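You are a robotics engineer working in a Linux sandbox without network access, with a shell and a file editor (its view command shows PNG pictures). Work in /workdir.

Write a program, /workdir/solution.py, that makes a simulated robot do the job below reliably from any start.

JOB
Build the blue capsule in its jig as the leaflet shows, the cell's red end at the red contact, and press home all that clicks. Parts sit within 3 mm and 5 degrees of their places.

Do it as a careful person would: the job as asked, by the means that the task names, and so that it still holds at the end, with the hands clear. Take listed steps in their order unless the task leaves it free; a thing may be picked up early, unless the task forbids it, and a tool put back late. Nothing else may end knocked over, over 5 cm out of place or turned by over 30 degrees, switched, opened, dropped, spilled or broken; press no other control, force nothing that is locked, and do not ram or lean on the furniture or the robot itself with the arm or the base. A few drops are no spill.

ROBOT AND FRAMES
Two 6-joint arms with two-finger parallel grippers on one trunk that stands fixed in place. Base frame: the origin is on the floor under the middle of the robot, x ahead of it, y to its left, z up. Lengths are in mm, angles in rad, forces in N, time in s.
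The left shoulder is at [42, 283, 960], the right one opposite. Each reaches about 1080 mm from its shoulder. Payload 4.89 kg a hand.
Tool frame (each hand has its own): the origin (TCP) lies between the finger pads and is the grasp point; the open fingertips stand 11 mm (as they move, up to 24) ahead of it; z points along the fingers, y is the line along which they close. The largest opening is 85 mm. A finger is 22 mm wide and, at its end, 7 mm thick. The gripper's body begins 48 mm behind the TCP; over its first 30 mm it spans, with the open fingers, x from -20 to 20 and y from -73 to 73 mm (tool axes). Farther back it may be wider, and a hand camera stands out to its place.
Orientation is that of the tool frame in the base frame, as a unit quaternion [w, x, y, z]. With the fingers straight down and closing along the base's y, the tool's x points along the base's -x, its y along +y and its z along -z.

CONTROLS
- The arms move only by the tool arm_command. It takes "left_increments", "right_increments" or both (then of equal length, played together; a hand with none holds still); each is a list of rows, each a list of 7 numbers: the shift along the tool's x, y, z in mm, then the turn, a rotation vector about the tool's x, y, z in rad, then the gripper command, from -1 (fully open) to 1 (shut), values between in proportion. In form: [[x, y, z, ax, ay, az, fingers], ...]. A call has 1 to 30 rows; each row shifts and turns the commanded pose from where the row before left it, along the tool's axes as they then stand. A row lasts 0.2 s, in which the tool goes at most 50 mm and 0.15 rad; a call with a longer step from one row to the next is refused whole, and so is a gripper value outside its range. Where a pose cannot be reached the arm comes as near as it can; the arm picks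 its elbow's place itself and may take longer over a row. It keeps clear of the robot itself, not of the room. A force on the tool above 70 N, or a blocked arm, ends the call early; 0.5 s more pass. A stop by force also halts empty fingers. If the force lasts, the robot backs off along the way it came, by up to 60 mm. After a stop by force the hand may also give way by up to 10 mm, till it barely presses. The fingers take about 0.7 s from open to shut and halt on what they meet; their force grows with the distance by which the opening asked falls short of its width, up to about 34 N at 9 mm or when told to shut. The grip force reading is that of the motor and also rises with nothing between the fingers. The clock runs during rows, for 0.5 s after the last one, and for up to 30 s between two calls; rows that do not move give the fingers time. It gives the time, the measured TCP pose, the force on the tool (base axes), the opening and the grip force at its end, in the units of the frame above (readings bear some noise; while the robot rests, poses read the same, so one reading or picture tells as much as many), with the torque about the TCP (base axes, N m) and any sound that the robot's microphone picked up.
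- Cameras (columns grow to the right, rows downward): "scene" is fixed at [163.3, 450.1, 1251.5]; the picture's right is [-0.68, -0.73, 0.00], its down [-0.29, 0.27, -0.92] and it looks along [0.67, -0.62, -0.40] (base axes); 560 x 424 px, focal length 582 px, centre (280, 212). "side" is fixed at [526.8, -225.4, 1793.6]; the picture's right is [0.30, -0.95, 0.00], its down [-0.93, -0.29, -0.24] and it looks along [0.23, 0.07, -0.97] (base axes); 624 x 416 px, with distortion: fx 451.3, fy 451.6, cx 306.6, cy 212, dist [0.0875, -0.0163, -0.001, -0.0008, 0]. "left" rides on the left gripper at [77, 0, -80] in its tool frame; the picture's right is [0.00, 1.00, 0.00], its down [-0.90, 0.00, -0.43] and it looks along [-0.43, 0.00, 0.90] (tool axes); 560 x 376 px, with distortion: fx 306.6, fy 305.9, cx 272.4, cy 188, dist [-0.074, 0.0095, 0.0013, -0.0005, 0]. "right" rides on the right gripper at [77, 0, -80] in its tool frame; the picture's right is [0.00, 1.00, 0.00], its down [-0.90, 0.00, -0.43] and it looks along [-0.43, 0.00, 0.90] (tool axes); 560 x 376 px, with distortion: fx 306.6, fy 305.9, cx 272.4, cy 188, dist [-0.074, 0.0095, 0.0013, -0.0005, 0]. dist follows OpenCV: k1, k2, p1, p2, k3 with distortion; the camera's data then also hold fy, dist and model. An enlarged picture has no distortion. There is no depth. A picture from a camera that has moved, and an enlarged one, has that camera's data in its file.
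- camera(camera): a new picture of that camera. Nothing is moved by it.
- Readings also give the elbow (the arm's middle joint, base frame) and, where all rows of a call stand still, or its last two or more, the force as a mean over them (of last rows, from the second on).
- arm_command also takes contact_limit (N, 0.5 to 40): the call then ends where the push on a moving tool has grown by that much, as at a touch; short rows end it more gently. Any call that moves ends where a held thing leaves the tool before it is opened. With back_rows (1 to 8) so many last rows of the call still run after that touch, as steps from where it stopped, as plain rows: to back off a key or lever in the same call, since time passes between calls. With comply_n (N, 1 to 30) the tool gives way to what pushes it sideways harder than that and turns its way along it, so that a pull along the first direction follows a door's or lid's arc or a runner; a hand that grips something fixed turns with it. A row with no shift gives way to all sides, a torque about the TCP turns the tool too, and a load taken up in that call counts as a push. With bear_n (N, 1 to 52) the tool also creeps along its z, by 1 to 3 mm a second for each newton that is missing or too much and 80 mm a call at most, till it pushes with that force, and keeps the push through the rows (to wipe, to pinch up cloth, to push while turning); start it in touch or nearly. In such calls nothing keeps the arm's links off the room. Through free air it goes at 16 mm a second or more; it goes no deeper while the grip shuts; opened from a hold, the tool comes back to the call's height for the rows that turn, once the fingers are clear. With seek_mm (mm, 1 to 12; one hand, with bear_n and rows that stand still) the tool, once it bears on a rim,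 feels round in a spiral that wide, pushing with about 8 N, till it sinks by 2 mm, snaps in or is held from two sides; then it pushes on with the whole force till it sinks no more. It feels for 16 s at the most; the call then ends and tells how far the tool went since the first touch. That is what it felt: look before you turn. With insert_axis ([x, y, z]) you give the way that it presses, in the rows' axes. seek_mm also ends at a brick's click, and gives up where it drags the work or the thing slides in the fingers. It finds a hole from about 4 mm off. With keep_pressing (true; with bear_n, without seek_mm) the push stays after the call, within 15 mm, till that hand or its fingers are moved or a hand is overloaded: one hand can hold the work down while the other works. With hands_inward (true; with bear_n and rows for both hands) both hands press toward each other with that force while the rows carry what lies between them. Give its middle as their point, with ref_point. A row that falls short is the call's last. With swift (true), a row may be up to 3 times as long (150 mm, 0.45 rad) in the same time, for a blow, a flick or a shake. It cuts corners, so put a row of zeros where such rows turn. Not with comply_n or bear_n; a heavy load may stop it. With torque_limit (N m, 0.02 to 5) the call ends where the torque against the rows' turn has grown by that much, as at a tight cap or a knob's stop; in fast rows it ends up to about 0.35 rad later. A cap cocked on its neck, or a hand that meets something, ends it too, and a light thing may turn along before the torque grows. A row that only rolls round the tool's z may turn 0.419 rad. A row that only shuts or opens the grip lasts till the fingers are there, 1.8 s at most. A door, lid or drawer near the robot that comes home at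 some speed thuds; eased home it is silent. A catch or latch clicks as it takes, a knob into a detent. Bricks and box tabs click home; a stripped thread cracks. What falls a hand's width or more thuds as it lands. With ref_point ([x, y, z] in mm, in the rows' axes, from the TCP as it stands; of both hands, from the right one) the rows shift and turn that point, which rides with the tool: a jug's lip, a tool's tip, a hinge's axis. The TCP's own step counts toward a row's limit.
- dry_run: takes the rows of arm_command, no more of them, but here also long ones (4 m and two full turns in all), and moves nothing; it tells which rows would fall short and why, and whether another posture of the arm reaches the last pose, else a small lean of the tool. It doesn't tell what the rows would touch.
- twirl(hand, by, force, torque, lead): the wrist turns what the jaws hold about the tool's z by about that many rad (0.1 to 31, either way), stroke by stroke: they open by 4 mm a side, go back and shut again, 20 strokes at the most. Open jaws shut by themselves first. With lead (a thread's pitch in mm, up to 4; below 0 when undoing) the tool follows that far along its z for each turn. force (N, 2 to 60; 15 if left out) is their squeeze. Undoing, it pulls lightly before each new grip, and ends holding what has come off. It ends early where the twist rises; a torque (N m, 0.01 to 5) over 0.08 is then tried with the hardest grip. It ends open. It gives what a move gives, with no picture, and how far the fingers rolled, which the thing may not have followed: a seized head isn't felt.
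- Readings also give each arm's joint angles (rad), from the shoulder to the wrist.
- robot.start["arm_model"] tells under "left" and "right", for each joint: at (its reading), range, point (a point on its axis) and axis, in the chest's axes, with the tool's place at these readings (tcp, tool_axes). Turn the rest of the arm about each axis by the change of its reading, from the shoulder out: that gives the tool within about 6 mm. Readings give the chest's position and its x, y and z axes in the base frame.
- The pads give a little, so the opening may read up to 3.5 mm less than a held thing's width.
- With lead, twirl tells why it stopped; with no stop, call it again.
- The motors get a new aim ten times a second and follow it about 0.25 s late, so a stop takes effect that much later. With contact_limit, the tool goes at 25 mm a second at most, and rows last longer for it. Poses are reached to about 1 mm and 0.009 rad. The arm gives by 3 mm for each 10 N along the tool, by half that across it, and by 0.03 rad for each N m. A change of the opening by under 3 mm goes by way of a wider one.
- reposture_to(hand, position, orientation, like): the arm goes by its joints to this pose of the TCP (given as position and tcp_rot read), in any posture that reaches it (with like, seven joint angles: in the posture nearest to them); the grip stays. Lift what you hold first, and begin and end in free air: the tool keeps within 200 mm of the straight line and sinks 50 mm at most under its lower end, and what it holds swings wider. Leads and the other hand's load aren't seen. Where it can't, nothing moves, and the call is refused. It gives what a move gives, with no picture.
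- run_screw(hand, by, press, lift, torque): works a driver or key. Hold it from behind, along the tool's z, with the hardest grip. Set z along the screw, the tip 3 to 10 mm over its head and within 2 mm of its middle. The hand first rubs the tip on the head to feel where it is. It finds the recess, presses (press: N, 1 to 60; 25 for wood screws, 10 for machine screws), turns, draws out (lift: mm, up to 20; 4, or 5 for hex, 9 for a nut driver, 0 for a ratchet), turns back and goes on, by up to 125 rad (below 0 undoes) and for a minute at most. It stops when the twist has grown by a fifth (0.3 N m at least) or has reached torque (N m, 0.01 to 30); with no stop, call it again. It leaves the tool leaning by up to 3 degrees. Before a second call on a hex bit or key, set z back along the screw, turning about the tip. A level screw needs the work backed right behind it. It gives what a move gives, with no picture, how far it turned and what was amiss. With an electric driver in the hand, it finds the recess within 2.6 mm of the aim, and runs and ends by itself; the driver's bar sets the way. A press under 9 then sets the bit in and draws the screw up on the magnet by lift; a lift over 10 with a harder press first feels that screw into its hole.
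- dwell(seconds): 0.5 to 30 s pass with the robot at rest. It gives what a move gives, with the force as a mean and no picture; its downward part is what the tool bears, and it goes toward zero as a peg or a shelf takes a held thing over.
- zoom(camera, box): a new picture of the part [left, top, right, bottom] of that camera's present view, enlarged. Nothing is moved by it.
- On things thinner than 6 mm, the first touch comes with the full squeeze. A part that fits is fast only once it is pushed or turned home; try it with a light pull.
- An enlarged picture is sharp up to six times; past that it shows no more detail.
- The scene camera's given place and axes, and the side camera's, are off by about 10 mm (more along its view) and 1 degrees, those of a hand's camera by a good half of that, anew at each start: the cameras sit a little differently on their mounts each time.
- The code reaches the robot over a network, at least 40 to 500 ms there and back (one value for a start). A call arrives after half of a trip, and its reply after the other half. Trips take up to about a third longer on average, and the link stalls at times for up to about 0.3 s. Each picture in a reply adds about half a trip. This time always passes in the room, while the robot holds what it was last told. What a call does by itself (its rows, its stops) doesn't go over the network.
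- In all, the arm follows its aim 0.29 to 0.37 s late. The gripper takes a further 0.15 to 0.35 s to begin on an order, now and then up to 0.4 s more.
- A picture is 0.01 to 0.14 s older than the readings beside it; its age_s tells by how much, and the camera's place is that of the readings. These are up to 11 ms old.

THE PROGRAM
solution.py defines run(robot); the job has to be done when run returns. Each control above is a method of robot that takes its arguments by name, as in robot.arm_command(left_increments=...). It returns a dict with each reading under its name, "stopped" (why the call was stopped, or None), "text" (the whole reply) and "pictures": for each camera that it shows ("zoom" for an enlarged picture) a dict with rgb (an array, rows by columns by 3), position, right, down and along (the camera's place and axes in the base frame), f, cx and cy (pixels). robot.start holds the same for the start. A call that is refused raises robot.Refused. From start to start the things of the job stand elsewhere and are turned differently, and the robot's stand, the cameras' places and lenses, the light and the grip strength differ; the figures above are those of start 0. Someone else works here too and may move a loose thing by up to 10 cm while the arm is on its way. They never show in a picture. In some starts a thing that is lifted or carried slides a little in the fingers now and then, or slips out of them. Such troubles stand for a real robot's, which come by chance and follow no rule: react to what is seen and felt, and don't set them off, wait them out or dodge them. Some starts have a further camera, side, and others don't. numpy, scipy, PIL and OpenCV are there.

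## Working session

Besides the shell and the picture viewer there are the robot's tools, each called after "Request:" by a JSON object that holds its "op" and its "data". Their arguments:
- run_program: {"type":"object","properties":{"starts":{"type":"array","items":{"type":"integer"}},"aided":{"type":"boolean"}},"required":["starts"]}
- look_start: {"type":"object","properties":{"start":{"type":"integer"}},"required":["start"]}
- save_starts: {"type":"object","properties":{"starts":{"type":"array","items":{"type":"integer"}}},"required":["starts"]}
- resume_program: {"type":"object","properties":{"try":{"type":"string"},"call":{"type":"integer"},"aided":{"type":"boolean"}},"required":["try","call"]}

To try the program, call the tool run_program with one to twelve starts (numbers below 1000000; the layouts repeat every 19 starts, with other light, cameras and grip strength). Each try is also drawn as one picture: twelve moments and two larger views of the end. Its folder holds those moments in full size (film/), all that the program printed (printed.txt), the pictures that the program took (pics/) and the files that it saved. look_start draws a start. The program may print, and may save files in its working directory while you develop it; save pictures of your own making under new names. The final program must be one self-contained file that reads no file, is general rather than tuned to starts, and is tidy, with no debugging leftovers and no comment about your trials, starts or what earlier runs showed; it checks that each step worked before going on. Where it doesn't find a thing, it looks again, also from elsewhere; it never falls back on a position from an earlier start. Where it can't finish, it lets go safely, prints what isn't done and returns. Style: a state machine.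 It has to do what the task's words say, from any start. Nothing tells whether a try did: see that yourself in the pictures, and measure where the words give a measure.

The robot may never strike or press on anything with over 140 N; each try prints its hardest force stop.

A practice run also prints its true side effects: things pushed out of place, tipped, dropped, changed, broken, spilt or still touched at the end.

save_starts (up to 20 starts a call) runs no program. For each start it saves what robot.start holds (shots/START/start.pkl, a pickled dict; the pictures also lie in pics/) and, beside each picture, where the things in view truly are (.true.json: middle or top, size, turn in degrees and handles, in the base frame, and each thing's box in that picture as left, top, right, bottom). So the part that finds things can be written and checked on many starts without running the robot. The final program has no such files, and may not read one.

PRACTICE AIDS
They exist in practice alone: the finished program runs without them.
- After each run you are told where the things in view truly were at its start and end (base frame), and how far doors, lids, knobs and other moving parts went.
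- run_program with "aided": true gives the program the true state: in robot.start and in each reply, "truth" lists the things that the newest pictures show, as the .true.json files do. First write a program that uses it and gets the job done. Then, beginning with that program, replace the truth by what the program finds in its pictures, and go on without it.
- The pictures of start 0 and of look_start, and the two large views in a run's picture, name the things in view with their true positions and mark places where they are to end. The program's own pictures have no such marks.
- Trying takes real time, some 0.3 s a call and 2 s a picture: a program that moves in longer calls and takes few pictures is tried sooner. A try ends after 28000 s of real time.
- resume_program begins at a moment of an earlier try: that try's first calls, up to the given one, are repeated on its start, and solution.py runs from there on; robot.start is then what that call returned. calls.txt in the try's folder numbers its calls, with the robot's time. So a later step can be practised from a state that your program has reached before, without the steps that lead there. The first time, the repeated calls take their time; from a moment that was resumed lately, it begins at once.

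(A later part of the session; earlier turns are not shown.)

```bash
cd /workdir && cat src/00*.py src/10_geometry.py src/20_shapes.py
```

```text
"""Builds the blue capsule in its jig, step by step as the leaflet shows.

Every thing is known by a small solid model, which is fitted to the edges and colours in
the pictures of the hand cameras. Lengths are in mm, poses are 4 x 4 matrices.
"""
import collections
import functools
import itertools

import cv2
import numpy as np
from scipy import ndimage
from scipy.spatial import cKDTree
from scipy.spatial.transform import Rotation

# ---------------------------------------------------------------------------- geometry

X, Y, Z = np.eye(3)


def unit(v):
    v = np.asarray(v, float)
    return v / np.maximum(np.linalg.norm(v, axis=-1, keepdims=True), 1e-9)


def length(v):
    return np.linalg.norm(v, axis=-1)


def dot(a, b):
    return np.einsum("...i,...i->...", a, b)


def wrap(angle):
    return (angle + np.pi) % (2 * np.pi) - np.pi


def turn(vector):
    return Rotation.from_rotvec(np.reshape(vector, (-1, 3))).as_matrix().reshape(np.shape(vector) + (3,))


def rotvec(matrix):
    return Rotation.from_matrix(matrix).as_rotvec()


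def pose(position=(0, 0, 0), axes=np.eye(3)):
    position, axes = np.asarray(position, float), np.asarray(axes, float)
    result = np.zeros(np.broadcast_shapes(position.shape[:-1], axes.shape[:-2]) + (4, 4))
    result[..., :3, :3], result[..., :3, 3], result[..., 3, 3] = axes, position, 1
    return result


def spin(rotation_vector):
    return pose(axes=turn(rotation_vector))


def inverse(at):
    return np.linalg.inv(at)


def apply(at, points):
    """Points carried by a pose; a stack of poses gives a set of points for each."""
    origin = at[..., None, :3, 3] if np.ndim(points) > 1 else at[..., :3, 3]
    return points @ np.swapaxes(at[..., :3, :3], -1, -2) + origin


def shifted(at, shift):
    return pose(at[..., :3, 3] + shift, at[..., :3, :3])


def angle_between(a, b):
    return np.arccos(np.clip(dot(unit(a), unit(b)), -1, 1))


def swing(a, b):
    """The shortest turn that takes direction a to direction b."""
    axis = np.cross(a, b)
    if length(axis) < 1e-6:
        axis = np.cross(a, X if abs(unit(a)[0]) < 0.9 else Y)
    return turn(unit(axis) * angle_between(a, b))


def direction(azimuth, slant=np.pi / 2):
    """The unit vector at this azimuth and this angle from straight up."""
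    azimuth, slant = np.broadcast_arrays(azimuth, slant)
    return np.stack([np.cos(azimuth) * np.sin(slant), np.sin(azimuth) * np.sin(slant),
                     np.cos(slant)], -1)


def azimuth_of(v):
    return np.arctan2(v[..., 1], v[..., 0])


def axes_from(y, z):
    """Axes with this z, and with y as near to the given one as can be."""
    y, z = np.broadcast_arrays(y, unit(z))
    x = unit(np.cross(y, z))
    return np.stack([x, np.cross(z, x), z], -1)


def grid(*values):
    """All combinations of the values, as one flat array for each."""
    return [column.ravel() for column in np.meshgrid(*values, indexing="ij")]


def around(count):
    return np.arange(count) * 2 * np.pi / count


def all_directions(count):
    """Directions spread evenly over the sphere, from straight up to straight down."""
    return direction(np.arange(count) * np.pi * (3 - np.sqrt(5)), np.arccos(np.linspace(1, -1, count)))
# ------------------------------------------------------------------------ solid models

# A tone is a colour against the table's: log brightness, log red/green, log blue/green.
# Each paint has its tone in shade, its tone in glare, and the spread round the line between them.
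PAINTS = {
    "any": ((0, 0, 0), (1, 0, 0), (99, 99, 99)),
    "table": ((-0.05, 0, 0), (0.05, 0, 0), (0.09, 0.015, 0.02)),
    "blue": ((-1.1, -0.2, 0.78), (-0.5, -0.12, 0.52), (0.35, 0.07, 0.12)),
    "green": ((-0.85, -0.52, -0.27), (-0.35, -0.26, -0.1), (0.25, 0.065, 0.1)),
    "red": ((-0.85, 0.75, -0.03), (-0.25, 0.42, 0.03), (0.25, 0.105, 0.08)),
    "orange": ((-0.75, 0.5, -0.56), (-0.25, 0.36, -0.42), (0.22, 0.07, 0.09)),
    "brass": ((-0.6, 0.06, -0.43), (0.35, 0.02, -0.29), (0.2, 0.035, 0.08)),
    "black": ((-2.1, -0.01, 0), (-1.05, -0.01, 0.04), (0.14, 0.035, 0.06)),
    "grey": ((-0.85, -0.02, 0), (-0.3, -0.03, 0.05), (0.085, 0.018, 0.035)),
    "slate": ((-1.1, -0.04, 0.08), (-0.7, -0.04, 0.08), (0.15, 0.03, 0.05)),
    "white": ((-0.45, -0.01, 0), (0.15, -0.02, 0.08), (0.15, 0.035, 0.05)),
    "steel": ((-0.5, -0.03, 0), (0.2, -0.02, 0.05), (0.18, 0.06, 0.1)),
}
SHADES, GLARES, SPREADS = np.array(list(PAINTS.values()), np.float32).transpose(1, 0, 2)
PAINT = {name: index for index, name in enumerate(PAINTS)}
SIGHT_LINES = all_directions(200)


def outline(half_x, half_y, radius):
    """The corners of a rounded rectangle, a circle or a rectangle, counterclockwise."""
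    if half_x == half_y == radius:
        return direction(around(32))[:, :2] * radius * 1.003
    steps = np.linspace(0, np.pi / 2, 9) if radius else np.zeros(1)
    corners = np.array([[1, 1], [-1, 1], [-1, -1], [1, -1]]) * [half_x - radius, half_y - radius]
    return np.concatenate([corner + radius * direction(steps + index * np.pi / 2)[:, :2]
                           for index, corner in enumerate(corners)])


def loft(paint, rings, at=pose(), closed=True):
    """Painted faces over rings (z, half x, half y, corner radius[, paint from here on])."""
    loops, faces = [], []
    for z, half_x, half_y, radius, *next_paint in rings:
        corners = outline(half_x, half_y, radius)
        loops.append(apply(at, np.c_[corners, np.full(len(corners), z)]))
        if len(loops) > 1:
            low, high = loops[-2:]
            faces += [(np.array([low[i - 1], low[i], high[i], high[i - 1]]), paint)
                      for i in range(len(low))]
        elif closed:
            faces.append((loops[0][::-1], paint))
        paint = next_paint[0] if next_paint else paint
    return faces + [(loops[-1], paint)] * closed


def lathe(paint, profile, x=0.0, y=0.0, closed=True):
    """A turned piece with a profile of (z, radius[, paint from here on])."""
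    return loft(paint, [(z, r, r, r, *rest) for z, r, *rest in profile], pose([x, y, 0]), closed)


def box(paint, x, y, half_x, half_y, bottom, top):
    return loft(paint, [(z, half_x, half_y, 0) for z in (bottom, top)], pose([x, y, 0]))


def patch(paint, x, y, z, half_x, half_y=None, down=False):
    """A flat mark on a level face: a disc, or a rectangle where half_y is given."""
    corners = outline(half_x, half_y, 0) if half_y else outline(half_x, half_x, half_x)
    corners = np.c_[corners + [x, y], np.full(len(corners), z + (-0.02 if down else 0.02))]
    return [(corners[::-1] if down else corners, paint)]


def hidden(points, triangles, slack=0.3):
    """Which points lie behind a triangle, as seen from the origin."""
    a, b, c = triangles.transpose(1, 0, 2)
    volume = dot(a, np.cross(b, c))
    facing = volume < -1e-3
    if not facing.any() or not len(points):
        return np.zeros(len(points), bool)
    a, b, c, volume = a[facing], b[facing], c[facing], volume[facing, None]
    u, v, w = (points @ (np.cross(p, q) / volume).T for p, q in ((b, c), (c, a), (a, b)))
    behind = u + v + w > 1 + slack / length(points)[:, None]
    return (behind & (u > 0) & (v > 0) & (w > 0)).any(1)


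def thinned(items, most):
    return items[np.linspace(0, len(items) - 1, most).astype(int)] if len(items) > most else items


def triangles_of(faces):
    return np.array([corners[[0, i, i + 1]] for corners, _ in faces for i in range(1, len(corners) - 1)])


class Shape:
    """Painted faces, with points sampled along their edges and over their surface."""

    def __init__(self, faces, spacing=1.0):
        sides = {}
        for corners, paint in faces:
            normal = unit(np.cross(corners, np.roll(corners, -1, 0)).sum(0))
            for a, b in zip(corners, np.roll(corners, -1, 0)):
                sides[tuple(a), tuple(b)] = normal, PAINT[paint]
        self.triangles = triangles_of(faces)
        self.triangle_paints = np.array([PAINT[paint] for corners, paint in faces for _ in corners[2:]])
        self.corners = np.unique(self.triangles.reshape(-1, 3), axis=0)
        self.middle = (self.corners.min(0) + self.corners.max(0)) / 2
        self.radius = length(self.corners - self.middle).max()
        self.sample_edges(sides, spacing)
        self.points, self.normals, self.paints = self.sample_surface(1500, favour_marks=0.4)

    def sample_edges(self, sides, spacing):
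        rows, done, travelled = [], set(), 0.0
        for (a, b), left in sides.items():
            if (b, a) in done:
                continue
            done.add((a, b))
            right = sides.get((b, a), (-left[0], PAINT["any"]))
            a, run = np.array(a), np.subtract(b, a)
            size, tangent = length(run), unit(run)
            count = int((travelled + size) / spacing) - int(travelled / spacing)
            travelled += size
            rows += [(a + run * (i + 0.5) / count, tangent, (left[0], right[0]), (left[1], right[1]))
                     for i in range(count)]
        self.edge_points, self.tangents, self.edge_normals, self.edge_paints = map(np.array, zip(*rows))
        self.painted = self.edge_paints[:, 0] != self.edge_paints[:, 1]
        self.sharp = dot(self.edge_normals[:, 0], self.edge_normals[:, 1]) < 0.8

    def sample_surface(self, count, favour_marks=0.0):
        """Random points with their normals and paints; rare paints may get more than their share."""
        random = np.random.default_rng(0)
        a, b, c = self.triangles.transpose(1, 0, 2)
        normals = np.cross(b - a, c - a)
        areas = length(normals)
        odds = areas / np.bincount(self.triangle_paints, areas)[self.triangle_paints] ** favour_marks
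        chosen = random.choice(len(odds), count or int(areas.sum()), p=odds / odds.sum())
        points = np.einsum("nk,nki->ni", random.dirichlet(np.ones(3), len(chosen)), self.triangles[chosen])
        return points, unit(normals)[chosen], self.triangle_paints[chosen]

    def cloud(self):
        """About two points for each square mm."""
        return np.concatenate([self.sample_surface(None)[0], self.edge_points], dtype=np.float32)

    def edges_from(self, eye, most):
        """The edge samples seen from this place, which of their two faces show, and their weights."""
        shown = dot(self.edge_normals, (eye - self.edge_points)[:, None]) > 0
        wanted = (shown[:, 0] != shown[:, 1]) | (shown[:, 0] & (self.sharp | self.painted))
        index = thinned(np.flatnonzero(wanted), 2 * most)
        lifted = self.edge_points[index] + 0.03 * self.edge_normals[index].sum(1)
        index = thinned(index[~hidden(lifted - eye, self.triangles - eye)], most)
        return index, shown[index], np.where(shown[index].all(1) & ~self.painted[index], 0.3, 1.0)

    def surface_from(self, eye, most):
        """The surface samples seen from this place, evenly spread over the picture."""
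        facing = dot(self.normals, unit(eye - self.points))
        index = np.flatnonzero(facing > 0.1 + 0.9 * (np.arange(len(facing)) * 0.618 % 1))[:2 * most]
        return index[~hidden(self.points[index] - eye, self.triangles - eye, 0.005)][:most]

    def sketches(self):
        """For each of the sight lines, a few of the edge and surface samples that it shows."""
        rows = []
        for eye in self.middle + SIGHT_LINES * (300 + 2 * self.radius):
            index, _, weight = self.edges_from(eye, 48)
            index, weight = np.resize(index, 48), np.resize(weight, 48)
            surface = np.resize(self.surface_from(eye, 32), 32)
            rows.append((np.r_[self.edge_points[index], self.points[surface]].T, self.tangents[index].T,
                         weight / weight.sum(), self.paints[surface]))
        *numbers, paints = map(np.array, zip(*rows))
        return *(array.astype(np.float32) for array in numbers), paintscat: 'src/00*.py': No such file or directory
```

```bash
cd /workdir && cat src/25_models.py src/27_gripper.py src/28_kinds.py
```

```text
# -------------------------------------------------------------------- the things of the job
# Each model stands upright on its origin. The lower shell's x runs toward its red contact.

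POST_X, PILLAR_XS, PILLAR_Y = 74.2, (-52.1, 4.0), 15.45
SENSOR_X, CARTRIDGE_X = 28.6, 52.1
FLOOR_Z, RIM_Z, PILLAR_Z = 2.9, 26.0, 27.0
RADIO_SOCKET, BEEPER_SOCKET, SOCKET_Z = (2.0, 0.0), (26.0, 2.0), 8.0


def capsule_rings(profile):
    return [(z, 100 - inset, 28.75 - inset, 23.75 - inset) for z, inset in profile]


LOWER_WALL = [(0, 8), (1.1, 4), (4, 1.1), (8, 0), (RIM_Z, 0)]


def lower_shell_faces():
    faces = loft("blue", capsule_rings(LOWER_WALL + [(RIM_Z, 2), (8, 2), (5.1, 3), (3, 5.1), (FLOOR_Z, 8)]))
    for side in (-1, 1):
        faces += lathe("blue", [(FLOOR_Z, 5.5), (46.6, 5.5), (47, 5.1), (47, 3.9), (45.8, 2.76), (35, 2.76)],
                       side * POST_X)
        faces += box("blue", side * 96.6, 0, 1, 4.5, 18, 31.4)
        for x in (-66.5, 66.5):
            faces += box("blue", x, side * 25.3, 4.5, 1, 18, 31.4)
        for x in PILLAR_XS:
            faces += lathe("blue", [(FLOOR_Z, 2.95), (PILLAR_Z, 2.95)], x, side * PILLAR_Y)
            faces += box("blue", x, side * 10.9, 3, 1.47, FLOOR_Z, 19)
    for x in PILLAR_XS:
        faces += lathe("blue", [(PILLAR_Z, 1.56), (30.7, 1.56), (32.5, 0.6)], x, -PILLAR_Y)
        faces += box("blue", x, 0, 3, 9.4, FLOOR_Z, 6)
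    for x, bore in ((SENSOR_X, 11.42), (CARTRIDGE_X, 7.43)):
        faces += lathe("blue", [(FLOOR_Z, bore + 1.6), (13.8, bore + 1.6), (13.8, bore + 0.8), (13, bore),
                                (FLOOR_Z, bore)], x, closed=False)
    return (faces + box("red", 10.15, 0, 1.31, 5, FLOOR_Z, 20.2) + box("red", 10.88, 0, 0.58, 5, 20.21, 24)
            + box("steel", -58.98, 0, 0.58, 5, FLOOR_Z, 24))


def jig_faces():
    faces = box("steel", 0, 0, 124, 54, -8, 0)
    for end in (-1, 1):
        faces += box("white", end * 104.2, 0, 3.9, 12, 0, 17)
        for side in (-1, 1):
            faces += box("white", end * 62, side * 33.2, 11, 3.9, 0, 17)
            faces += lathe("steel", [(0, 4.5), (3, 3)], end * 116, side * 46)
    return faces


def upper_shell_faces():
    fillet = [(16 + 10 * np.sin(a), 10 - 10 * np.cos(a)) for a in np.linspace(0, np.pi / 2, 5)]
    faces = loft("blue", capsule_rings([(20, 4), (16, 2), (0, 2), (0, 0)] + fillet))
    for x, radius in ((-POST_X, 3.05), (0, 6.4), (POST_X, 3.05)):
        faces += patch("any", x, 0, 26, radius)
    return faces


def board_faces():
    return (box("green", 0, 0, 37, 20, 0, 1.5) + box("steel", -23.06, 0, 9.65, 8.7, 1.5, 13.7)
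            + patch("any", -29.1, -PILLAR_Y, 1.5, 1.86) + patch("any", 27.0, -PILLAR_Y, 1.5, 1.86)
            + box("white", *RADIO_SOCKET, 9.84, 6.75, 1.5, SOCKET_Z)
            + box("white", *BEEPER_SOCKET, 6.82, 6.82, 1.5, SOCKET_Z))


def radio_faces():
    blade = [(0, 0.7, 0.2, 0), (1.4, 2, 0.58, 0), (5.9, 2, 0.58, 0)]
    return (box("red", 0, 0, 9.8, 7.3, 5.9, 16.45) + patch("white", 0, -5.2, 16.45, 8, 0.93)
            + loft("steel", blade, pose([5, 0, 0])) + loft("steel", blade, pose([-5, 0, 0], turn(Z * np.pi / 2))))


def beeper_faces():
    leg = [(0, 0.3), (1.5, 0.76), (5.8, 0.76)]
    return (lathe("black", [(5.8, 6.67), (6.1, 6.97), (15, 6.97), (15.6, 6.37)])
            + patch("steel", 0, 0, 15.6, 1.27) + lathe("steel", leg, -3) + lathe("steel", leg, 3))


def cell_faces():
    return (lathe("green", [(0, 8.35), (0.6, 8.95), (53.4, 8.95, "red"), (64.2, 8.95, "green"), (64.8, 8.35)])
            + patch("steel", 0, 0, 64.8, 4))


def sensor_faces():
    return lathe("brass", [(0, 9.95), (1, 10.95), (33, 10.95), (34, 9.95)]) + patch("black", 0, 0, 34, 7.05)


def cartridge_faces():
    return lathe("white", [(0, 6), (1, 7), (12, 7, "orange"), (24, 7, "white"), (35, 7), (36, 6)])


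def buffer_faces():
    return lathe("black", [(34.5, 5.9), (1.5, 5.9), (0, 7.4), (0, 11.1), (0.4, 11.5), (35.6, 11.5),
                           (36, 11.1), (36, 7.4), (34.5, 5.9)], closed=False)


def pin_faces():
    return lathe("grey", [(0, 1.5), (1.2, 2.46), (13.7, 2.46), (13.7, 6.4), (14.25, 6.96), (21.3, 6.96), (22.3, 6)])


def bung_faces():
    return lathe("black", [(0, 4.75), (1.3, 5.85), (5.57, 5.85), (5.57, 8.3), (6.75, 9.47), (13.37, 9.47),
                           (14.57, 8.27)])
# ----------------------------------------------------------------------------- gripper

FULL_OPENING = 85.0
PAD_HALF_WIDTH, PAD_LENGTH, PAD_THICKNESS = 11.0, 37.0, 7.0
CAMERA_MOUNT = pose([77, 0, -80], axes_from([-0.9027, 0, -0.4302], [-0.4302, 0, 0.9027]))


def tip_length(opening):
    """How far the fingertips stand ahead of the TCP: they swing on an arc."""
    return np.sqrt(57.15 ** 2 - (opening / 2 - 5.9) ** 2) - 32.8


def finger_boxes(opening):
    """The pads and their backs, as boxes (pose, half sizes) in the tool frame."""
    half, tip = opening / 2, tip_length(opening)
    pad = (PAD_HALF_WIDTH, PAD_THICKNESS / 2, PAD_LENGTH / 2)
    return [piece for side in (-1, 1) for piece in (
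        (pose([0, side * (half + pad[1]), tip - pad[2]]), pad),
        (pose([0, side * (half + 10), tip - 22]), (7.5, 3, 15.5)))]


def body_boxes(opening):
    """The fingers' links, the palm and the housing, as boxes in the tool frame."""
    half, tip = opening / 2, tip_length(opening)
    boxes = [(pose([0, 0, -74]), (20, 42, 26)), (pose([0, 0, -130]), (36, 36, 30)),
             (pose([-42, 0, -102]), (11, 16, 18))]
    links = [((half + 7, tip - 44), (13, -79), 18), ((half + 7, tip - 44), (half + 26, tip - 50), 14),
             ((half + 26, tip - 50), (57 + half / 4, -63 - half / 1.8), 14)]
    for side in (-1, 1):
        for start, end, half_width in links:
            start, end = (np.array([0, side * y, z]) for y, z in (start, end))
            boxes.append((pose((start + end) / 2, axes_from(X, end - start)),
                          (6.5, half_width, length(end - start) / 2 + 6)))
    return boxes


def box_points(boxes, spacing):
    """Points on a regular mesh over the faces of these boxes."""
    points = []
    for at, halves in boxes:
        mesh = np.stack(grid(*(np.linspace(-1, 1, 2 + int(2 * half / spacing)) for half in halves)), -1)
        points.append(apply(at, mesh[np.abs(mesh).max(1) == 1] * halves))
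    return np.concatenate(points)


def fingertip_points(opening):
    points = box_points(finger_boxes(opening), 3.3)
    return points[points[:, 2] > tip_length(opening) - 26]


def body_points(opening):
    return box_points(body_boxes(opening) + [(CAMERA_MOUNT @ pose([0, 0, -19]), (15, 15, 17))], 22)


def hand_points(opening):
    return np.r_[box_points(finger_boxes(opening), 25), body_points(opening)]


def gripper_triangles(opening, margin=0.6):
    return triangles_of([face for at, halves in finger_boxes(opening) + body_boxes(opening)
                         for x, y, z in [np.add(halves, margin)]
                         for face in loft("any", [(-z, x, y, 0), (z, x, y, 0)], at)])
# ------------------------------------------------------------------------ kinds of part

Hold = collections.namedtuple("Hold", "centre halves azimuths")
Grasps = collections.namedtuple("Grasps", "tools width costs")


class Kind:
    """A sort of thing: its model, the turns that leave it the same, and where to grip it.

    The hold is a box or a cylinder of the model, with the directions to close on it from.
    """

    def __init__(self, name, faces, paints, hold=None, turned=False, half_turn=None, most_lean=1.1):
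        self.name, self.paints, self.hold = name, paints, hold
        self.turned, self.most_lean = turned, most_lean
        self.shape = Shape(faces)
        centre = hold.centre if hold else self.shape.middle
        self.flips = pose(centre) @ spin(np.pi * np.eye(3)) @ inverse(pose(centre))
        self.twins = np.array([pose()] + ([] if half_turn is None else [self.flips[np.argmax(half_turn)]]))
        spins = spin(around(24 if turned else 1)[:, None] * Z)
        self.symmetries = (self.twins[:, None] @ spins).reshape(-1, 4, 4)

    def nearest(self, at, other):
        """Of the poses that look just like this one, that which is turned most like the other."""
        twins = at @ self.twins
        if self.turned:
            twins = np.array([pose(twin[:3, 3], swing(other[:3, 2], twin[:3, 2]) @ other[:3, :3])
                              for twin in twins])
        return twins[np.argmax((twins[:, :3, :3] * other[:3, :3]).sum((1, 2)))]

    def offset(self, at, goal):
        """How far a pose's middle is from the goal's, and by what angle it is turned."""
        goal = self.nearest(goal, at)
        return (apply(at, self.shape.middle) - apply(goal, self.shape.middle),
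                length(rotvec(at[:3, :3] @ goal[:3, :3].T)))

    def alike(self, at, other, distance, angle):
        shift, twist = self.offset(at, other)
        return length(shift) < distance and twist < angle

    def turns(self):
        """Ways in which it might lie, to begin a search with."""
        if self.shape.radius > 60:
            return turn(around(40)[:, None] * Z)
        if self.turned or len(self.hold.azimuths) > 4:
            ups = np.r_[all_directions(72), direction(around(24))]
            return np.array([swing(Z, up) for up in ups])
        ups = np.r_[np.eye(3), -np.eye(3), direction(around(8), 0.5), direction(around(4), 1.05)]
        return np.concatenate([turn(around(18)[:, None] * Z) @ swing(up, Z) for up in ups])

    def grasps(self):
        """Sets of tool poses, in the model's frame, at which the pads have a good hold."""
        return [self.grasps_from(azimuth) for azimuth in self.hold.azimuths]

    def grasps_from(self, azimuth):
        flat = not self.turned and len(self.hold.azimuths) <= 4
        half_x, half_y, half_z = np.abs(turn(Z * azimuth * flat) @ self.hold.halves)
        tip = tip_length(2 * half_y)
        leans = np.arange(-6, 7) * np.radians(11.25)
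        lean, depth, side = grid(leans[np.abs(leans) <= self.most_lean],
                                 np.arange(-half_z + 4, half_z + 8, max(1.1, half_z / 6)), np.arange(-12, 13, 3))
        facing = spin(Y * np.pi / 2 * (self.most_lean < 1 and self.turned))
        tools = (facing @ spin(lean[:, None] * Y) @ pose(axes=axes_from(Y, -Z))
                 @ pose(side[:, None] * X + (depth - tip)[:, None] * Z))
        face = np.stack(grid(np.linspace(-half_x, half_x, 15) * flat, [0], np.linspace(-half_z, half_z, 41)), -1)
        touch = apply(inverse(tools), face)
        covered = (np.abs(touch[..., 0]) < PAD_HALF_WIDTH - 0.7) & (np.abs(touch[..., 2] - tip + 18.5) < 18)
        count = np.maximum(covered.sum(1), 1)[:, None]
        middle = np.einsum("gn,gni->gi", covered, touch) / count
        span = np.sqrt(12 * (covered * length(touch - middle[:, None]) ** 2 / count).sum(1))
        bite = tip - middle[:, 2]
        costs = 12 / np.clip(span, 1, 16) + 5 / np.clip(bite, 1, 6) + 0.06 * np.abs(middle[:, 0]) + 0.02 * np.abs(side)
        tools = pose(self.hold.centre, turn(Z * azimuth)) @ tools
        good = np.flatnonzero((span > 4) & (bite > 2) & (np.abs(middle[:, 0]) < 8.5))
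        own = apply(inverse(tools[good]), np.r_[self.shape.points[:300], thinned(self.shape.edge_points, 300)])
        clear = np.ones(len(good), bool)
        for at, halves in finger_boxes(2 * half_y + 4) + body_boxes(2 * half_y + 4):
            clear &= ~(np.abs(apply(inverse(at), own)) < np.add(halves, 1)).all(-1).any(-1)
        return Grasps(tools[good[clear]], 2 * half_y, costs[good[clear]])


LOWER_SHELL = Kind("lower shell", lower_shell_faces(), ["blue"])
CELL = Kind("cell", cell_faces(), ["green"], Hold((0, 0, 32.4), (8.95, 8.95, 11), [0]),
            turned=True, most_lean=0.8)
SENSOR = Kind("sensor", sensor_faces(), ["brass"], Hold((0, 0, 17), (10.95, 10.95, 16), [0]), turned=True)
CARTRIDGE = Kind("drying cartridge", cartridge_faces(), ["orange", "white"], Hold((0, 0, 18), (7, 7, 17), [0]),
                 turned=True, half_turn=X)
BUFFER = Kind("rubber buffer", buffer_faces(), ["black"], Hold((0, 0, 18), (11.5, 11.5, 17.5), [0]),
              turned=True, half_turn=X)
BOARD = Kind("logger board", board_faces(), ["green"], Hold((-23.06, 0, 7.6), (9.65, 8.7, 6.1), around(4)))
RADIO = Kind("radio module", radio_faces(), ["red"], Hold((0, 0, 11.2), (9.8, 7.3, 5.25), around(4)))
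BEEPER = Kind("beeper module", beeper_faces(), ["black"], Hold((0, 0, 10.7), (6.97, 6.97, 4.4), around(12) / 2),
              half_turn=Z)
UPPER_SHELL = Kind("upper shell", upper_shell_faces(), ["blue"], Hold((0, 0, 8), (14, 28.75, 8), [0]),
                   half_turn=Z, most_lean=0.65)
PIN = Kind("push pin", pin_faces(), ["grey"], Hold((0, 0, 17.9), (6.96, 6.96, 3.6), [0]), turned=True)
BUNG = Kind("rubber bung", bung_faces(), ["black"], Hold((0, 0, 10.1), (9.47, 9.47, 3.4), [0]), turned=True)
BLOCKS = [Kind("kitting block", box("black", 0, 0, x, y, 0, 18)[:-1] + patch("slate", 0, 0, 18, x, y), ["slate"],
               half_turn=Z) for x, y in ((75, 70), (85, 95))]
SHELL_HULL = Shape(loft("blue", capsule_rings(LOWER_WALL)), 2)
JIG = Kind("jig", jig_faces(), ["steel"])
PARTS = [CELL, SENSOR, CARTRIDGE, BUFFER, BOARD, RADIO, BEEPER, UPPER_SHELL, PIN, BUNG]
```

```bash
cd /workdir && cat src/30_vision.py src/35_recognise.py
```

```text
# ---------------------------------------------------------------------------- pictures

VIEW_SLIP = 0.0006  # rad by which a whole picture may be off, as the arm is not quite stiff


class Camera:
    """A hand camera.

    Calibration finds its error, which is how it truly sits on its mount, and its offset,
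    by which the readings of its arm differ from those of the other.
    """

    def __init__(self, picture):
        self.size = np.array(picture["rgb"].shape[1::-1], float)
        self.focal = picture["f"]
        self.centre = np.array([picture["cx"], picture["cy"]])
        self.bulge = np.asarray(picture.get("dist", (0, 0)))[:2]
        self.error, self.offset = pose(), np.zeros(3)
        self.table_colour = np.median(picture["rgb"], (0, 1))

    @property
    def mount(self):
        return CAMERA_MOUNT @ self.error

    def box(self, tool, point, span):
        """The part of the picture that shows a point and span mm round it."""
        seen = apply(inverse(tool @ self.mount), point)
        ray = seen[:2] / seen[2]
        ray = ray * (1 + self.bulge[0] * (ray @ ray) + self.bulge[1] * (ray @ ray) ** 2)
        half = self.size / 2 * np.clip(span * self.focal / seen[2] / self.size[1], 1 / 6, 1)
        middle = np.clip(self.centre + self.focal * ray, half, self.size - half)
        return np.r_[np.maximum(middle - half, 0), np.minimum(middle + half, self.size)]


def tool_pose(picture):
    return pose(picture["position"], axes_from(picture["down"], picture["along"])) @ inverse(CAMERA_MOUNT)


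def likeness(tones, paint):
    """From 0 to 1: how well these tones fit a paint, or an array of paints."""
    off, line = (tones - SHADES[paint]) / SPREADS[paint], ((GLARES - SHADES) / SPREADS)[paint]
    along, span = dot(off, line), dot(line, line)
    share = np.clip(along / span, 0, 1)
    miss = (dot(off, off) - share * (2 * along - share * span)) / 10
    return 1 / (1 + miss * miss * miss)


class View:
    """One undistorted picture of a hand camera. Its screens are triangles that hide things."""

    def __init__(self, camera, picture, screens):
        self.camera, self.picture, self.tool = camera, picture, tool_pose(picture)
        self.hands = self.screens = screens
        self.focal = picture["f"]
        self.size = np.array(picture["rgb"].shape[1::-1])
        self.centre = np.array([picture["cx"], picture["cy"]]) - 0.5
        self.image = cv2.GaussianBlur(picture["rgb"].astype(np.uint16) * 256, (0, 0), 0.7)
        self.gauge_exposure()

    def gauge_exposure(self):
        """Where much of the table shows, its brightness tells how the picture was exposed."""
        self.exposure = 1.0
        tones = self.tones(self.image[::6, ::6].reshape(-1, 3) / np.float32(256))
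        table = likeness(tones * np.float32([0.9, 1, 1]), PAINT["table"]) > 0.5
        if table.mean() > 0.15:
            self.exposure = float(np.exp(np.percentile(tones[table, 0], 60)))

    @property
    def at(self):
        return shifted(self.tool @ self.camera.mount, self.camera.offset)

    @property
    def eye(self):
        return self.at[:3, 3]

    def pixels(self, points):
        seen = apply(inverse(self.at), points)
        return self.centre + self.focal * seen[..., :2] / np.maximum(seen[..., 2:], 1)

    def rays(self, pixels):
        flat = (np.asarray(pixels, float) - self.centre) / self.focal
        return unit(np.concatenate([flat, np.ones_like(flat[..., :1])], -1)) @ self.at[:3, :3].T

    def on_level(self, pixels, height):
        rays = self.rays(pixels)
        return self.eye + rays * (height - self.eye[2]) / np.minimum(rays[..., 2:], -1e-3)

    def inside(self, pixels):
        return ((pixels > 3) & (pixels < self.size - 4)).all(-1)

    def shows(self, points):
        """Which points lie in the picture with nothing known in front of them."""
        pixels = self.pixels(points)
        a, b, c = self.pixels(self.screens.reshape(-1, 3)).reshape(-1, 3, 2).transpose(1, 0, 2)
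        near = ((np.minimum(np.minimum(a, b), c) < pixels.max(0, initial=0))
                & (np.maximum(np.maximum(a, b), c) > pixels.min(0, initial=np.inf))).all(1)
        return self.inside(pixels) & ~hidden(points - self.eye, self.screens[near] - self.eye, 1.0)

    def colours(self, pixels):
        return cv2.remap(self.image, pixels.astype(np.float32), None, cv2.INTER_LINEAR,
                         borderMode=cv2.BORDER_REPLICATE) / np.float32(256)

    def tones(self, colours):
        logs = np.log((colours / np.float32(self.exposure * self.camera.table_colour) + 0.08) / 1.08)
        return logs @ np.array([[1 / 3, 1, 0], [1 / 3, -1, -1], [1 / 3, 0, 1]], np.float32)


# ----------------------------------------------------------------------------- fitting

class Trace:
    """A shape's visible edges in one view, each matched with an edge of the picture."""

    def __init__(self, shape, view, at, most=320):
        self.shape, self.view = shape, view
        index, shown, weight = shape.edges_from(apply(inverse(at), view.eye), most)
        clear = view.shows(apply(at, shape.edge_points[index]))
        self.share = clear.mean() if len(clear) else 0.0
        self.index, self.shown, self.weight = index[clear], shown[clear], weight[clear]
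        self.points = shape.edge_points[self.index]
        self.paints = np.where(self.shown, shape.edge_paints[self.index], PAINT["any"])
        self.slip = np.zeros(2)

    def match(self, at, reach):
        """Seeks the best edge up to reach mm to either side of each sample."""
        view, points = self.view, apply(at, self.points)
        pixels = view.pixels(points)
        along = unit(view.pixels(points + 0.1 * self.shape.tangents[self.index] @ at[:3, :3].T) - pixels)
        self.across = along[:, ::-1] * [-1, 1]
        pixels += self.slip
        self.per_mm = view.focal / length(points.mean(0) - view.eye)
        self.reach = max(reach * self.per_mm, 2.0)
        steps = np.arange(-int(self.reach) - 4, int(self.reach) + 5)
        lines = pixels[:, None] + steps[:, None] * self.across[:, None]
        colours = sum(view.colours(lines + side * along[:, None]) for side in (-1.5, 0, 1.5)) / 3
        tones = view.tones(colours)
        light = (colours / 255) ** 2
        slope = length(light[:, 2:] - light[:, :-2])
        before, here, after = slope[:, 1:-3], slope[:, 2:-2], slope[:, 3:-1]
        change = length((tones[:, 4:-2] - tones[:, 2:-4]) * np.float32([1, 1.5, 1.5])) ** 2
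        score = change / (change + 0.05 ** 2) * (0.6 + 0.4 * change / (change + 0.25 ** 2))
        score *= (here >= before) & (here > after)
        for side, (own, other) in enumerate(((np.s_[:, :-6], np.s_[:, 6:]), (np.s_[:, 6:], np.s_[:, :-6]))):
            fits = likeness(tones, self.paints[:, side, None])
            rim = (self.paints[:, side] != PAINT["any"]) & ~self.shown[:, 1 - side]
            score *= (0.1 + 0.9 * fits[own]) * (1 - 0.3 * fits[other] * rim[:, None])
        best = np.argmax(score * np.exp(-(steps[3:-3] / self.reach) ** 2), 1)
        row = np.arange(len(best))
        before, here, after = before[row, best], here[row, best], after[row, best]
        self.offset = steps[3:-3][best] + np.clip(
            (after - before) / np.maximum(4 * here - 2 * before - 2 * after, 1e-6), -0.5, 0.5)
        self.found = pixels + self.offset[:, None] * self.across
        self.score = score[row, best]

    def equations(self, at, pivot):
        """Misses in pixels, their weights, and their slopes by the pose and by the camera."""
        view, camera = self.view, self.view.at
        points = apply(at, self.points)
        seen = apply(inverse(camera), points)
        flat = view.focal * seen[:, :2] / seen[:, 2:]
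        miss = dot(flat + view.centre - self.found, self.across)
        slope = np.c_[self.across * view.focal, -dot(flat, self.across)] / seen[:, 2:]
        outer = slope @ camera[:3, :3].T
        weight = self.weight * self.score / (1 + ((miss + self.across @ self.slip) / (0.35 * self.reach)) ** 2)
        return (miss, weight, np.c_[outer, np.cross(points - pivot, outer)],
                np.c_[-slope, -np.cross(seen, slope)])

    def support(self):
        """The share of the edges that the picture bears out."""
        near = np.abs(self.offset) < max(1.2, 0.35 * self.per_mm)
        return np.average(near * np.minimum(self.score / 0.2, 1), weights=self.weight)


def nudged(at, step, pivot):
    return pose(pivot + step[:3], turn(step[3:6])) @ pose(-pivot) @ at


def traces_of(shape, views, at, most=320):
    traces = [Trace(shape, view, at, most) for view in views]
    return [trace for trace in traces if len(trace.index) >= 8]


def refine(shape, views, at, reaches=(3, 2, 1.2, 0.7, 0.4), loose=(20, 20, 20, 1, 1, 1), cameras=(),
           least_share=0.0):
    """Fits a pose, and the errors of these cameras, to the pictures' edges.

    loose tells how far the pose may be off. Gives the pose and the share of edges found,
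    which counts less where the views together show less than least_share of the outline.
    """
    first, traces = at, []
    for number, reach in enumerate(reaches):
        if number % 2 == 0 and (number + 1 < len(reaches) or not traces):
            traces = traces_of(shape, views, at, 600 if cameras else 320)
        if not traces:
            return at, 0.0
        for trace in traces:
            trace.match(at, reach)
        for _ in range(3):
            pivot = apply(at, shape.middle)
            gone = [pivot - apply(first, shape.middle), rotvec(at[:3, :3] @ first[:3, :3].T)]
            spread = [loose]
            for camera in cameras:
                gone += [camera.error[:3, 3], rotvec(camera.error[:3, :3])]
                spread.append([5, 5, 10, 0.01, 0.01, 0.01])
            normal = np.diag(1 / np.concatenate(spread) ** 2)
            pull, slips = normal @ np.concatenate(gone), []
            for trace in traces:
                miss, weight, by_pose, by_camera = trace.equations(at, pivot)
                slopes = np.hstack([by_pose] + [by_camera * (camera is trace.view.camera) for camera in cameras])
                terms = np.c_[slopes, miss, trace.across]
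                sums = terms.T @ (terms * weight[:, None]) / trace.reach ** 2
                slips.append(np.linalg.solve(sums[-2:, -2:] + np.eye(2) / (VIEW_SLIP * trace.view.focal) ** 2,
                                             sums[-2:, :-2]))
                sums = sums[:-2, :-2] - sums[:-2, -2:] @ slips[-1]
                normal += sums[:-1, :-1]
                pull += sums[:-1, -1]
            step = -np.linalg.solve(normal, pull)
            for trace, slip in zip(traces, slips):
                trace.slip = -slip @ np.r_[step, 1]
            at = nudged(at, step, pivot)
            for camera, own in zip(cameras, step[6:].reshape(-1, 6)):
                camera.error = camera.error @ pose(own[:3], turn(own[3:6]))
    for trace in traces:
        trace.match(at, 0.5)
    shares = np.array([trace.share for trace in traces])
    return at, float(shares @ [trace.support() for trace in traces] / max(shares.sum(), least_share))


def colour_fit(shape, views, at):
    """The share of a shape's visible surface that has the right colour."""
    fits = [np.zeros(1)]
    for view in views:
        index = shape.surface_from(apply(inverse(at), view.eye), 200)
        index = index[view.shows(apply(at, shape.points[index]))]
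        if len(index):
            colours = view.colours(view.pixels(apply(at, shape.points[index]))[None])[0]
            fits.append(likeness(view.tones(colours), shape.paints[index]))
    return float(np.concatenate(fits).mean())


# --------------------------------------------------------------------------- searching

class Patch:
    """What a view shows round one place, as coarse maps of edges and paints to score poses by."""

    SIZE = 128
    BLURS = (4.0, 2.2, 1.2)

    def __init__(self, view, place, half_span):
        self.at = pose(view.eye, axes_from(view.at[:3, 1], place - view.eye))
        self.focal = np.float32(length(place - view.eye) * self.SIZE / 2 / half_span)
        rows, columns = (np.indices((2 * self.SIZE,) * 2) + 0.5 - self.SIZE) / (2 * self.focal)
        rays = np.stack([columns, rows, np.ones_like(rows)], -1)
        points = apply(self.at, rays * length(place - view.eye))
        tones = view.tones(cv2.resize(view.colours(view.pixels(points)), (self.SIZE,) * 2,
                                      interpolation=cv2.INTER_AREA))
        clear = view.shows(points[4::8, 4::8].reshape(-1, 3)).reshape(self.SIZE // 4, -1)
        clear = np.kron(clear, np.ones((4, 4), np.float32))
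        self.paints = np.stack([likeness(tones, paint) * clear + 0.5 * (1 - clear) for paint in PAINT.values()])
        field = self.edge_field(tones) * clear[..., None]
        self.edges = [cv2.GaussianBlur(field, (0, 0), blur) * 2.5 * blur for blur in self.BLURS]

    @staticmethod
    def edge_field(tones):
        """Thin edges as vectors of twice their angle, so that both senses count alike."""
        smooth = cv2.GaussianBlur(tones * np.float32([1, 1.5, 1.5]), (0, 0), 0.7)
        across, down = (cv2.Scharr(smooth, cv2.CV_32F, *order) / 32 for order in ((1, 0), (0, 1)))
        field = np.stack([dot(across, across) - dot(down, down), 2 * dot(across, down)], -1)
        nearby = cv2.GaussianBlur(length(field), (0, 0), 2.0) * 5.5
        return field / (nearby + 0.025 ** 2)[..., None]

    def scores(self, shape, poses, level):
        """For each pose, how well its edges and how well its paints fit."""
        seen = (inverse(self.at) @ poses).astype(np.float32)
        sight = -np.einsum("nij,ni->nj", seen[:, :3, :3], apply(seen, shape.middle))
        points, tangents, weights, paints = (array[np.argmax(sight @ SIGHT_LINES.T, 1)]
                                             for array in shape.sketches)
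        points = seen[:, :3, :3] @ points + seen[:, :3, 3:]
        pixels = np.clip(points[:, :2] / points[:, 2:] * self.focal + self.SIZE // 2, 0, self.SIZE - 1)
        columns, rows = pixels.astype(np.int32).transpose(1, 0, 2)
        cells, count = rows * self.SIZE + columns, weights.shape[1]
        x, y = (seen[:, :2, :3] @ tangents).transpose(1, 0, 2)
        field = self.edges[level].reshape(-1, 2).take(cells[:, :count], 0)
        edges = (field[..., 0] * (y * y - x * x) - field[..., 1] * 2 * x * y) / (x * x + y * y + 1e-4)
        return (dot(np.clip(edges, 0, 1), weights),
                self.paints.take(paints * self.SIZE ** 2 + cells[:, count:]).mean(1))


def search(shape, patches, turns, place, doubt, floor, keep):
    """Likely poses of a shape within about doubt mm of a place, best first, with their scores.

    A pose for each of the turns climbs by random trials; the worse half drops out each round.
    """
    random = np.random.default_rng(0)
    turns = np.resize(turns, (max(len(turns), 96), 3, 3))
    middles, budget = np.tile(place, (len(turns), 1)), max(4 * len(turns), 1200)
    hull = thinned(shape.corners, 40) - shape.middle
    for level, share in ((0, 1), (0, 0.5), (0, 0.3), (1, 0.2), (1, 0.12), (1, 0.08), (2, 0.05), (2, 0.03)):
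        steps = random.normal(size=(2, len(turns), max(budget // len(turns), 4), 3))
        steps[:, :, 0] = 0
        tilt = min(0.6 * np.sqrt(share), 0.25) * min(1, 12 / shape.radius) * (share < 1)
        new_middles = (middles[:, None] + steps[0] * share * doubt * 0.6).reshape(-1, 3)
        new_turns = (turn(steps[1] * tilt) @ turns[:, None]).reshape(-1, 3, 3)
        poses = pose(new_middles - new_turns @ shape.middle, new_turns)
        edges, paints = np.mean([patch.scores(shape, poses, level) for patch in patches], 0)
        sunk = np.maximum(floor - 2 - new_middles[:, 2] - (new_turns[:, 2] @ hull.T).min(1), 0)
        scores = ((0.1 + edges) * paints / (1 + sunk / 10)).reshape(len(turns), -1)
        best = np.arange(len(turns)) * scores.shape[1] + scores.argmax(1)
        best = best[np.argsort(-scores.max(1))[:len(turns) if share == 1 else max(len(turns) // 2, keep)]]
        middles, turns = new_middles[best], new_turns[best]
    return poses[best], scores.ravel()[best]
# ------------------------------------------------------------------------- recognising

LEAST_GRADE, SURE_GRADE = 0.4, 0.7


class Thing:
    """Something of a known kind at a pose; the grade tells how well the pictures bear it out."""

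    def __init__(self, kind, at, grade=1.0):
        self.kind, self.at, self.grade = kind, at, grade

    @property
    def middle(self):
        return apply(self.at, self.kind.shape.middle)

    @property
    def lowest(self):
        return apply(self.at, self.kind.shape.corners)[:, 2].min()


def guesses(kind, views, place, doubt, floor, keep=10):
    """Rough fits of a kind near a place, all different and the best first."""
    patches = [Patch(view, place, kind.shape.radius + doubt + 4) for view in views]
    things = []
    for at, score in zip(*search(kind.shape, patches, kind.turns, place, doubt, floor, keep)):
        if not any(kind.alike(at, thing.at, 2.5, 0.3) for thing in things):
            things.append(Thing(kind, at, score))
    return things


def fitted(kind, views, at, reaches=(2, 1.2, 0.7, 0.4), **options):
    at, support = refine(kind.shape, views, at, reaches, **options)
    return Thing(kind, at, support * colour_fit(kind.shape, views, at))


def recognise(kind, views, place, doubt, floor):
    """The best exact fit of a kind near a place; it may also lie the other way round."""
    def fit(at):
        reaches = (6, 4, 2, 1.2, 0.7, 0.4)[2 * (kind.shape.radius < 60):]
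        thing = fitted(kind, views, at, reaches, least_share=0.7)
        upside_down = kind.nearest(thing.at, pose())[2, 2] < -0.7
        thing.grade -= 0.1 * max(floor - 2.5 - thing.lowest, 0) + 0.06 * upside_down
        return thing

    rough = guesses(kind, views, place, doubt, floor)
    if rough[0].grade < 0.3:
        return rough[0]
    best = best_of(fit(thing.at) for thing in rough[:3] if thing.grade > 0.8 * rough[0].grade)
    if best.grade < LEAST_GRADE or kind not in PARTS:
        return best
    return best_of([best] + [fit(best.at @ flip) for flip in kind.flips[:1 if kind.turned else 3]])


def best_of(things):
    return max(things, key=lambda thing: thing.grade)
```

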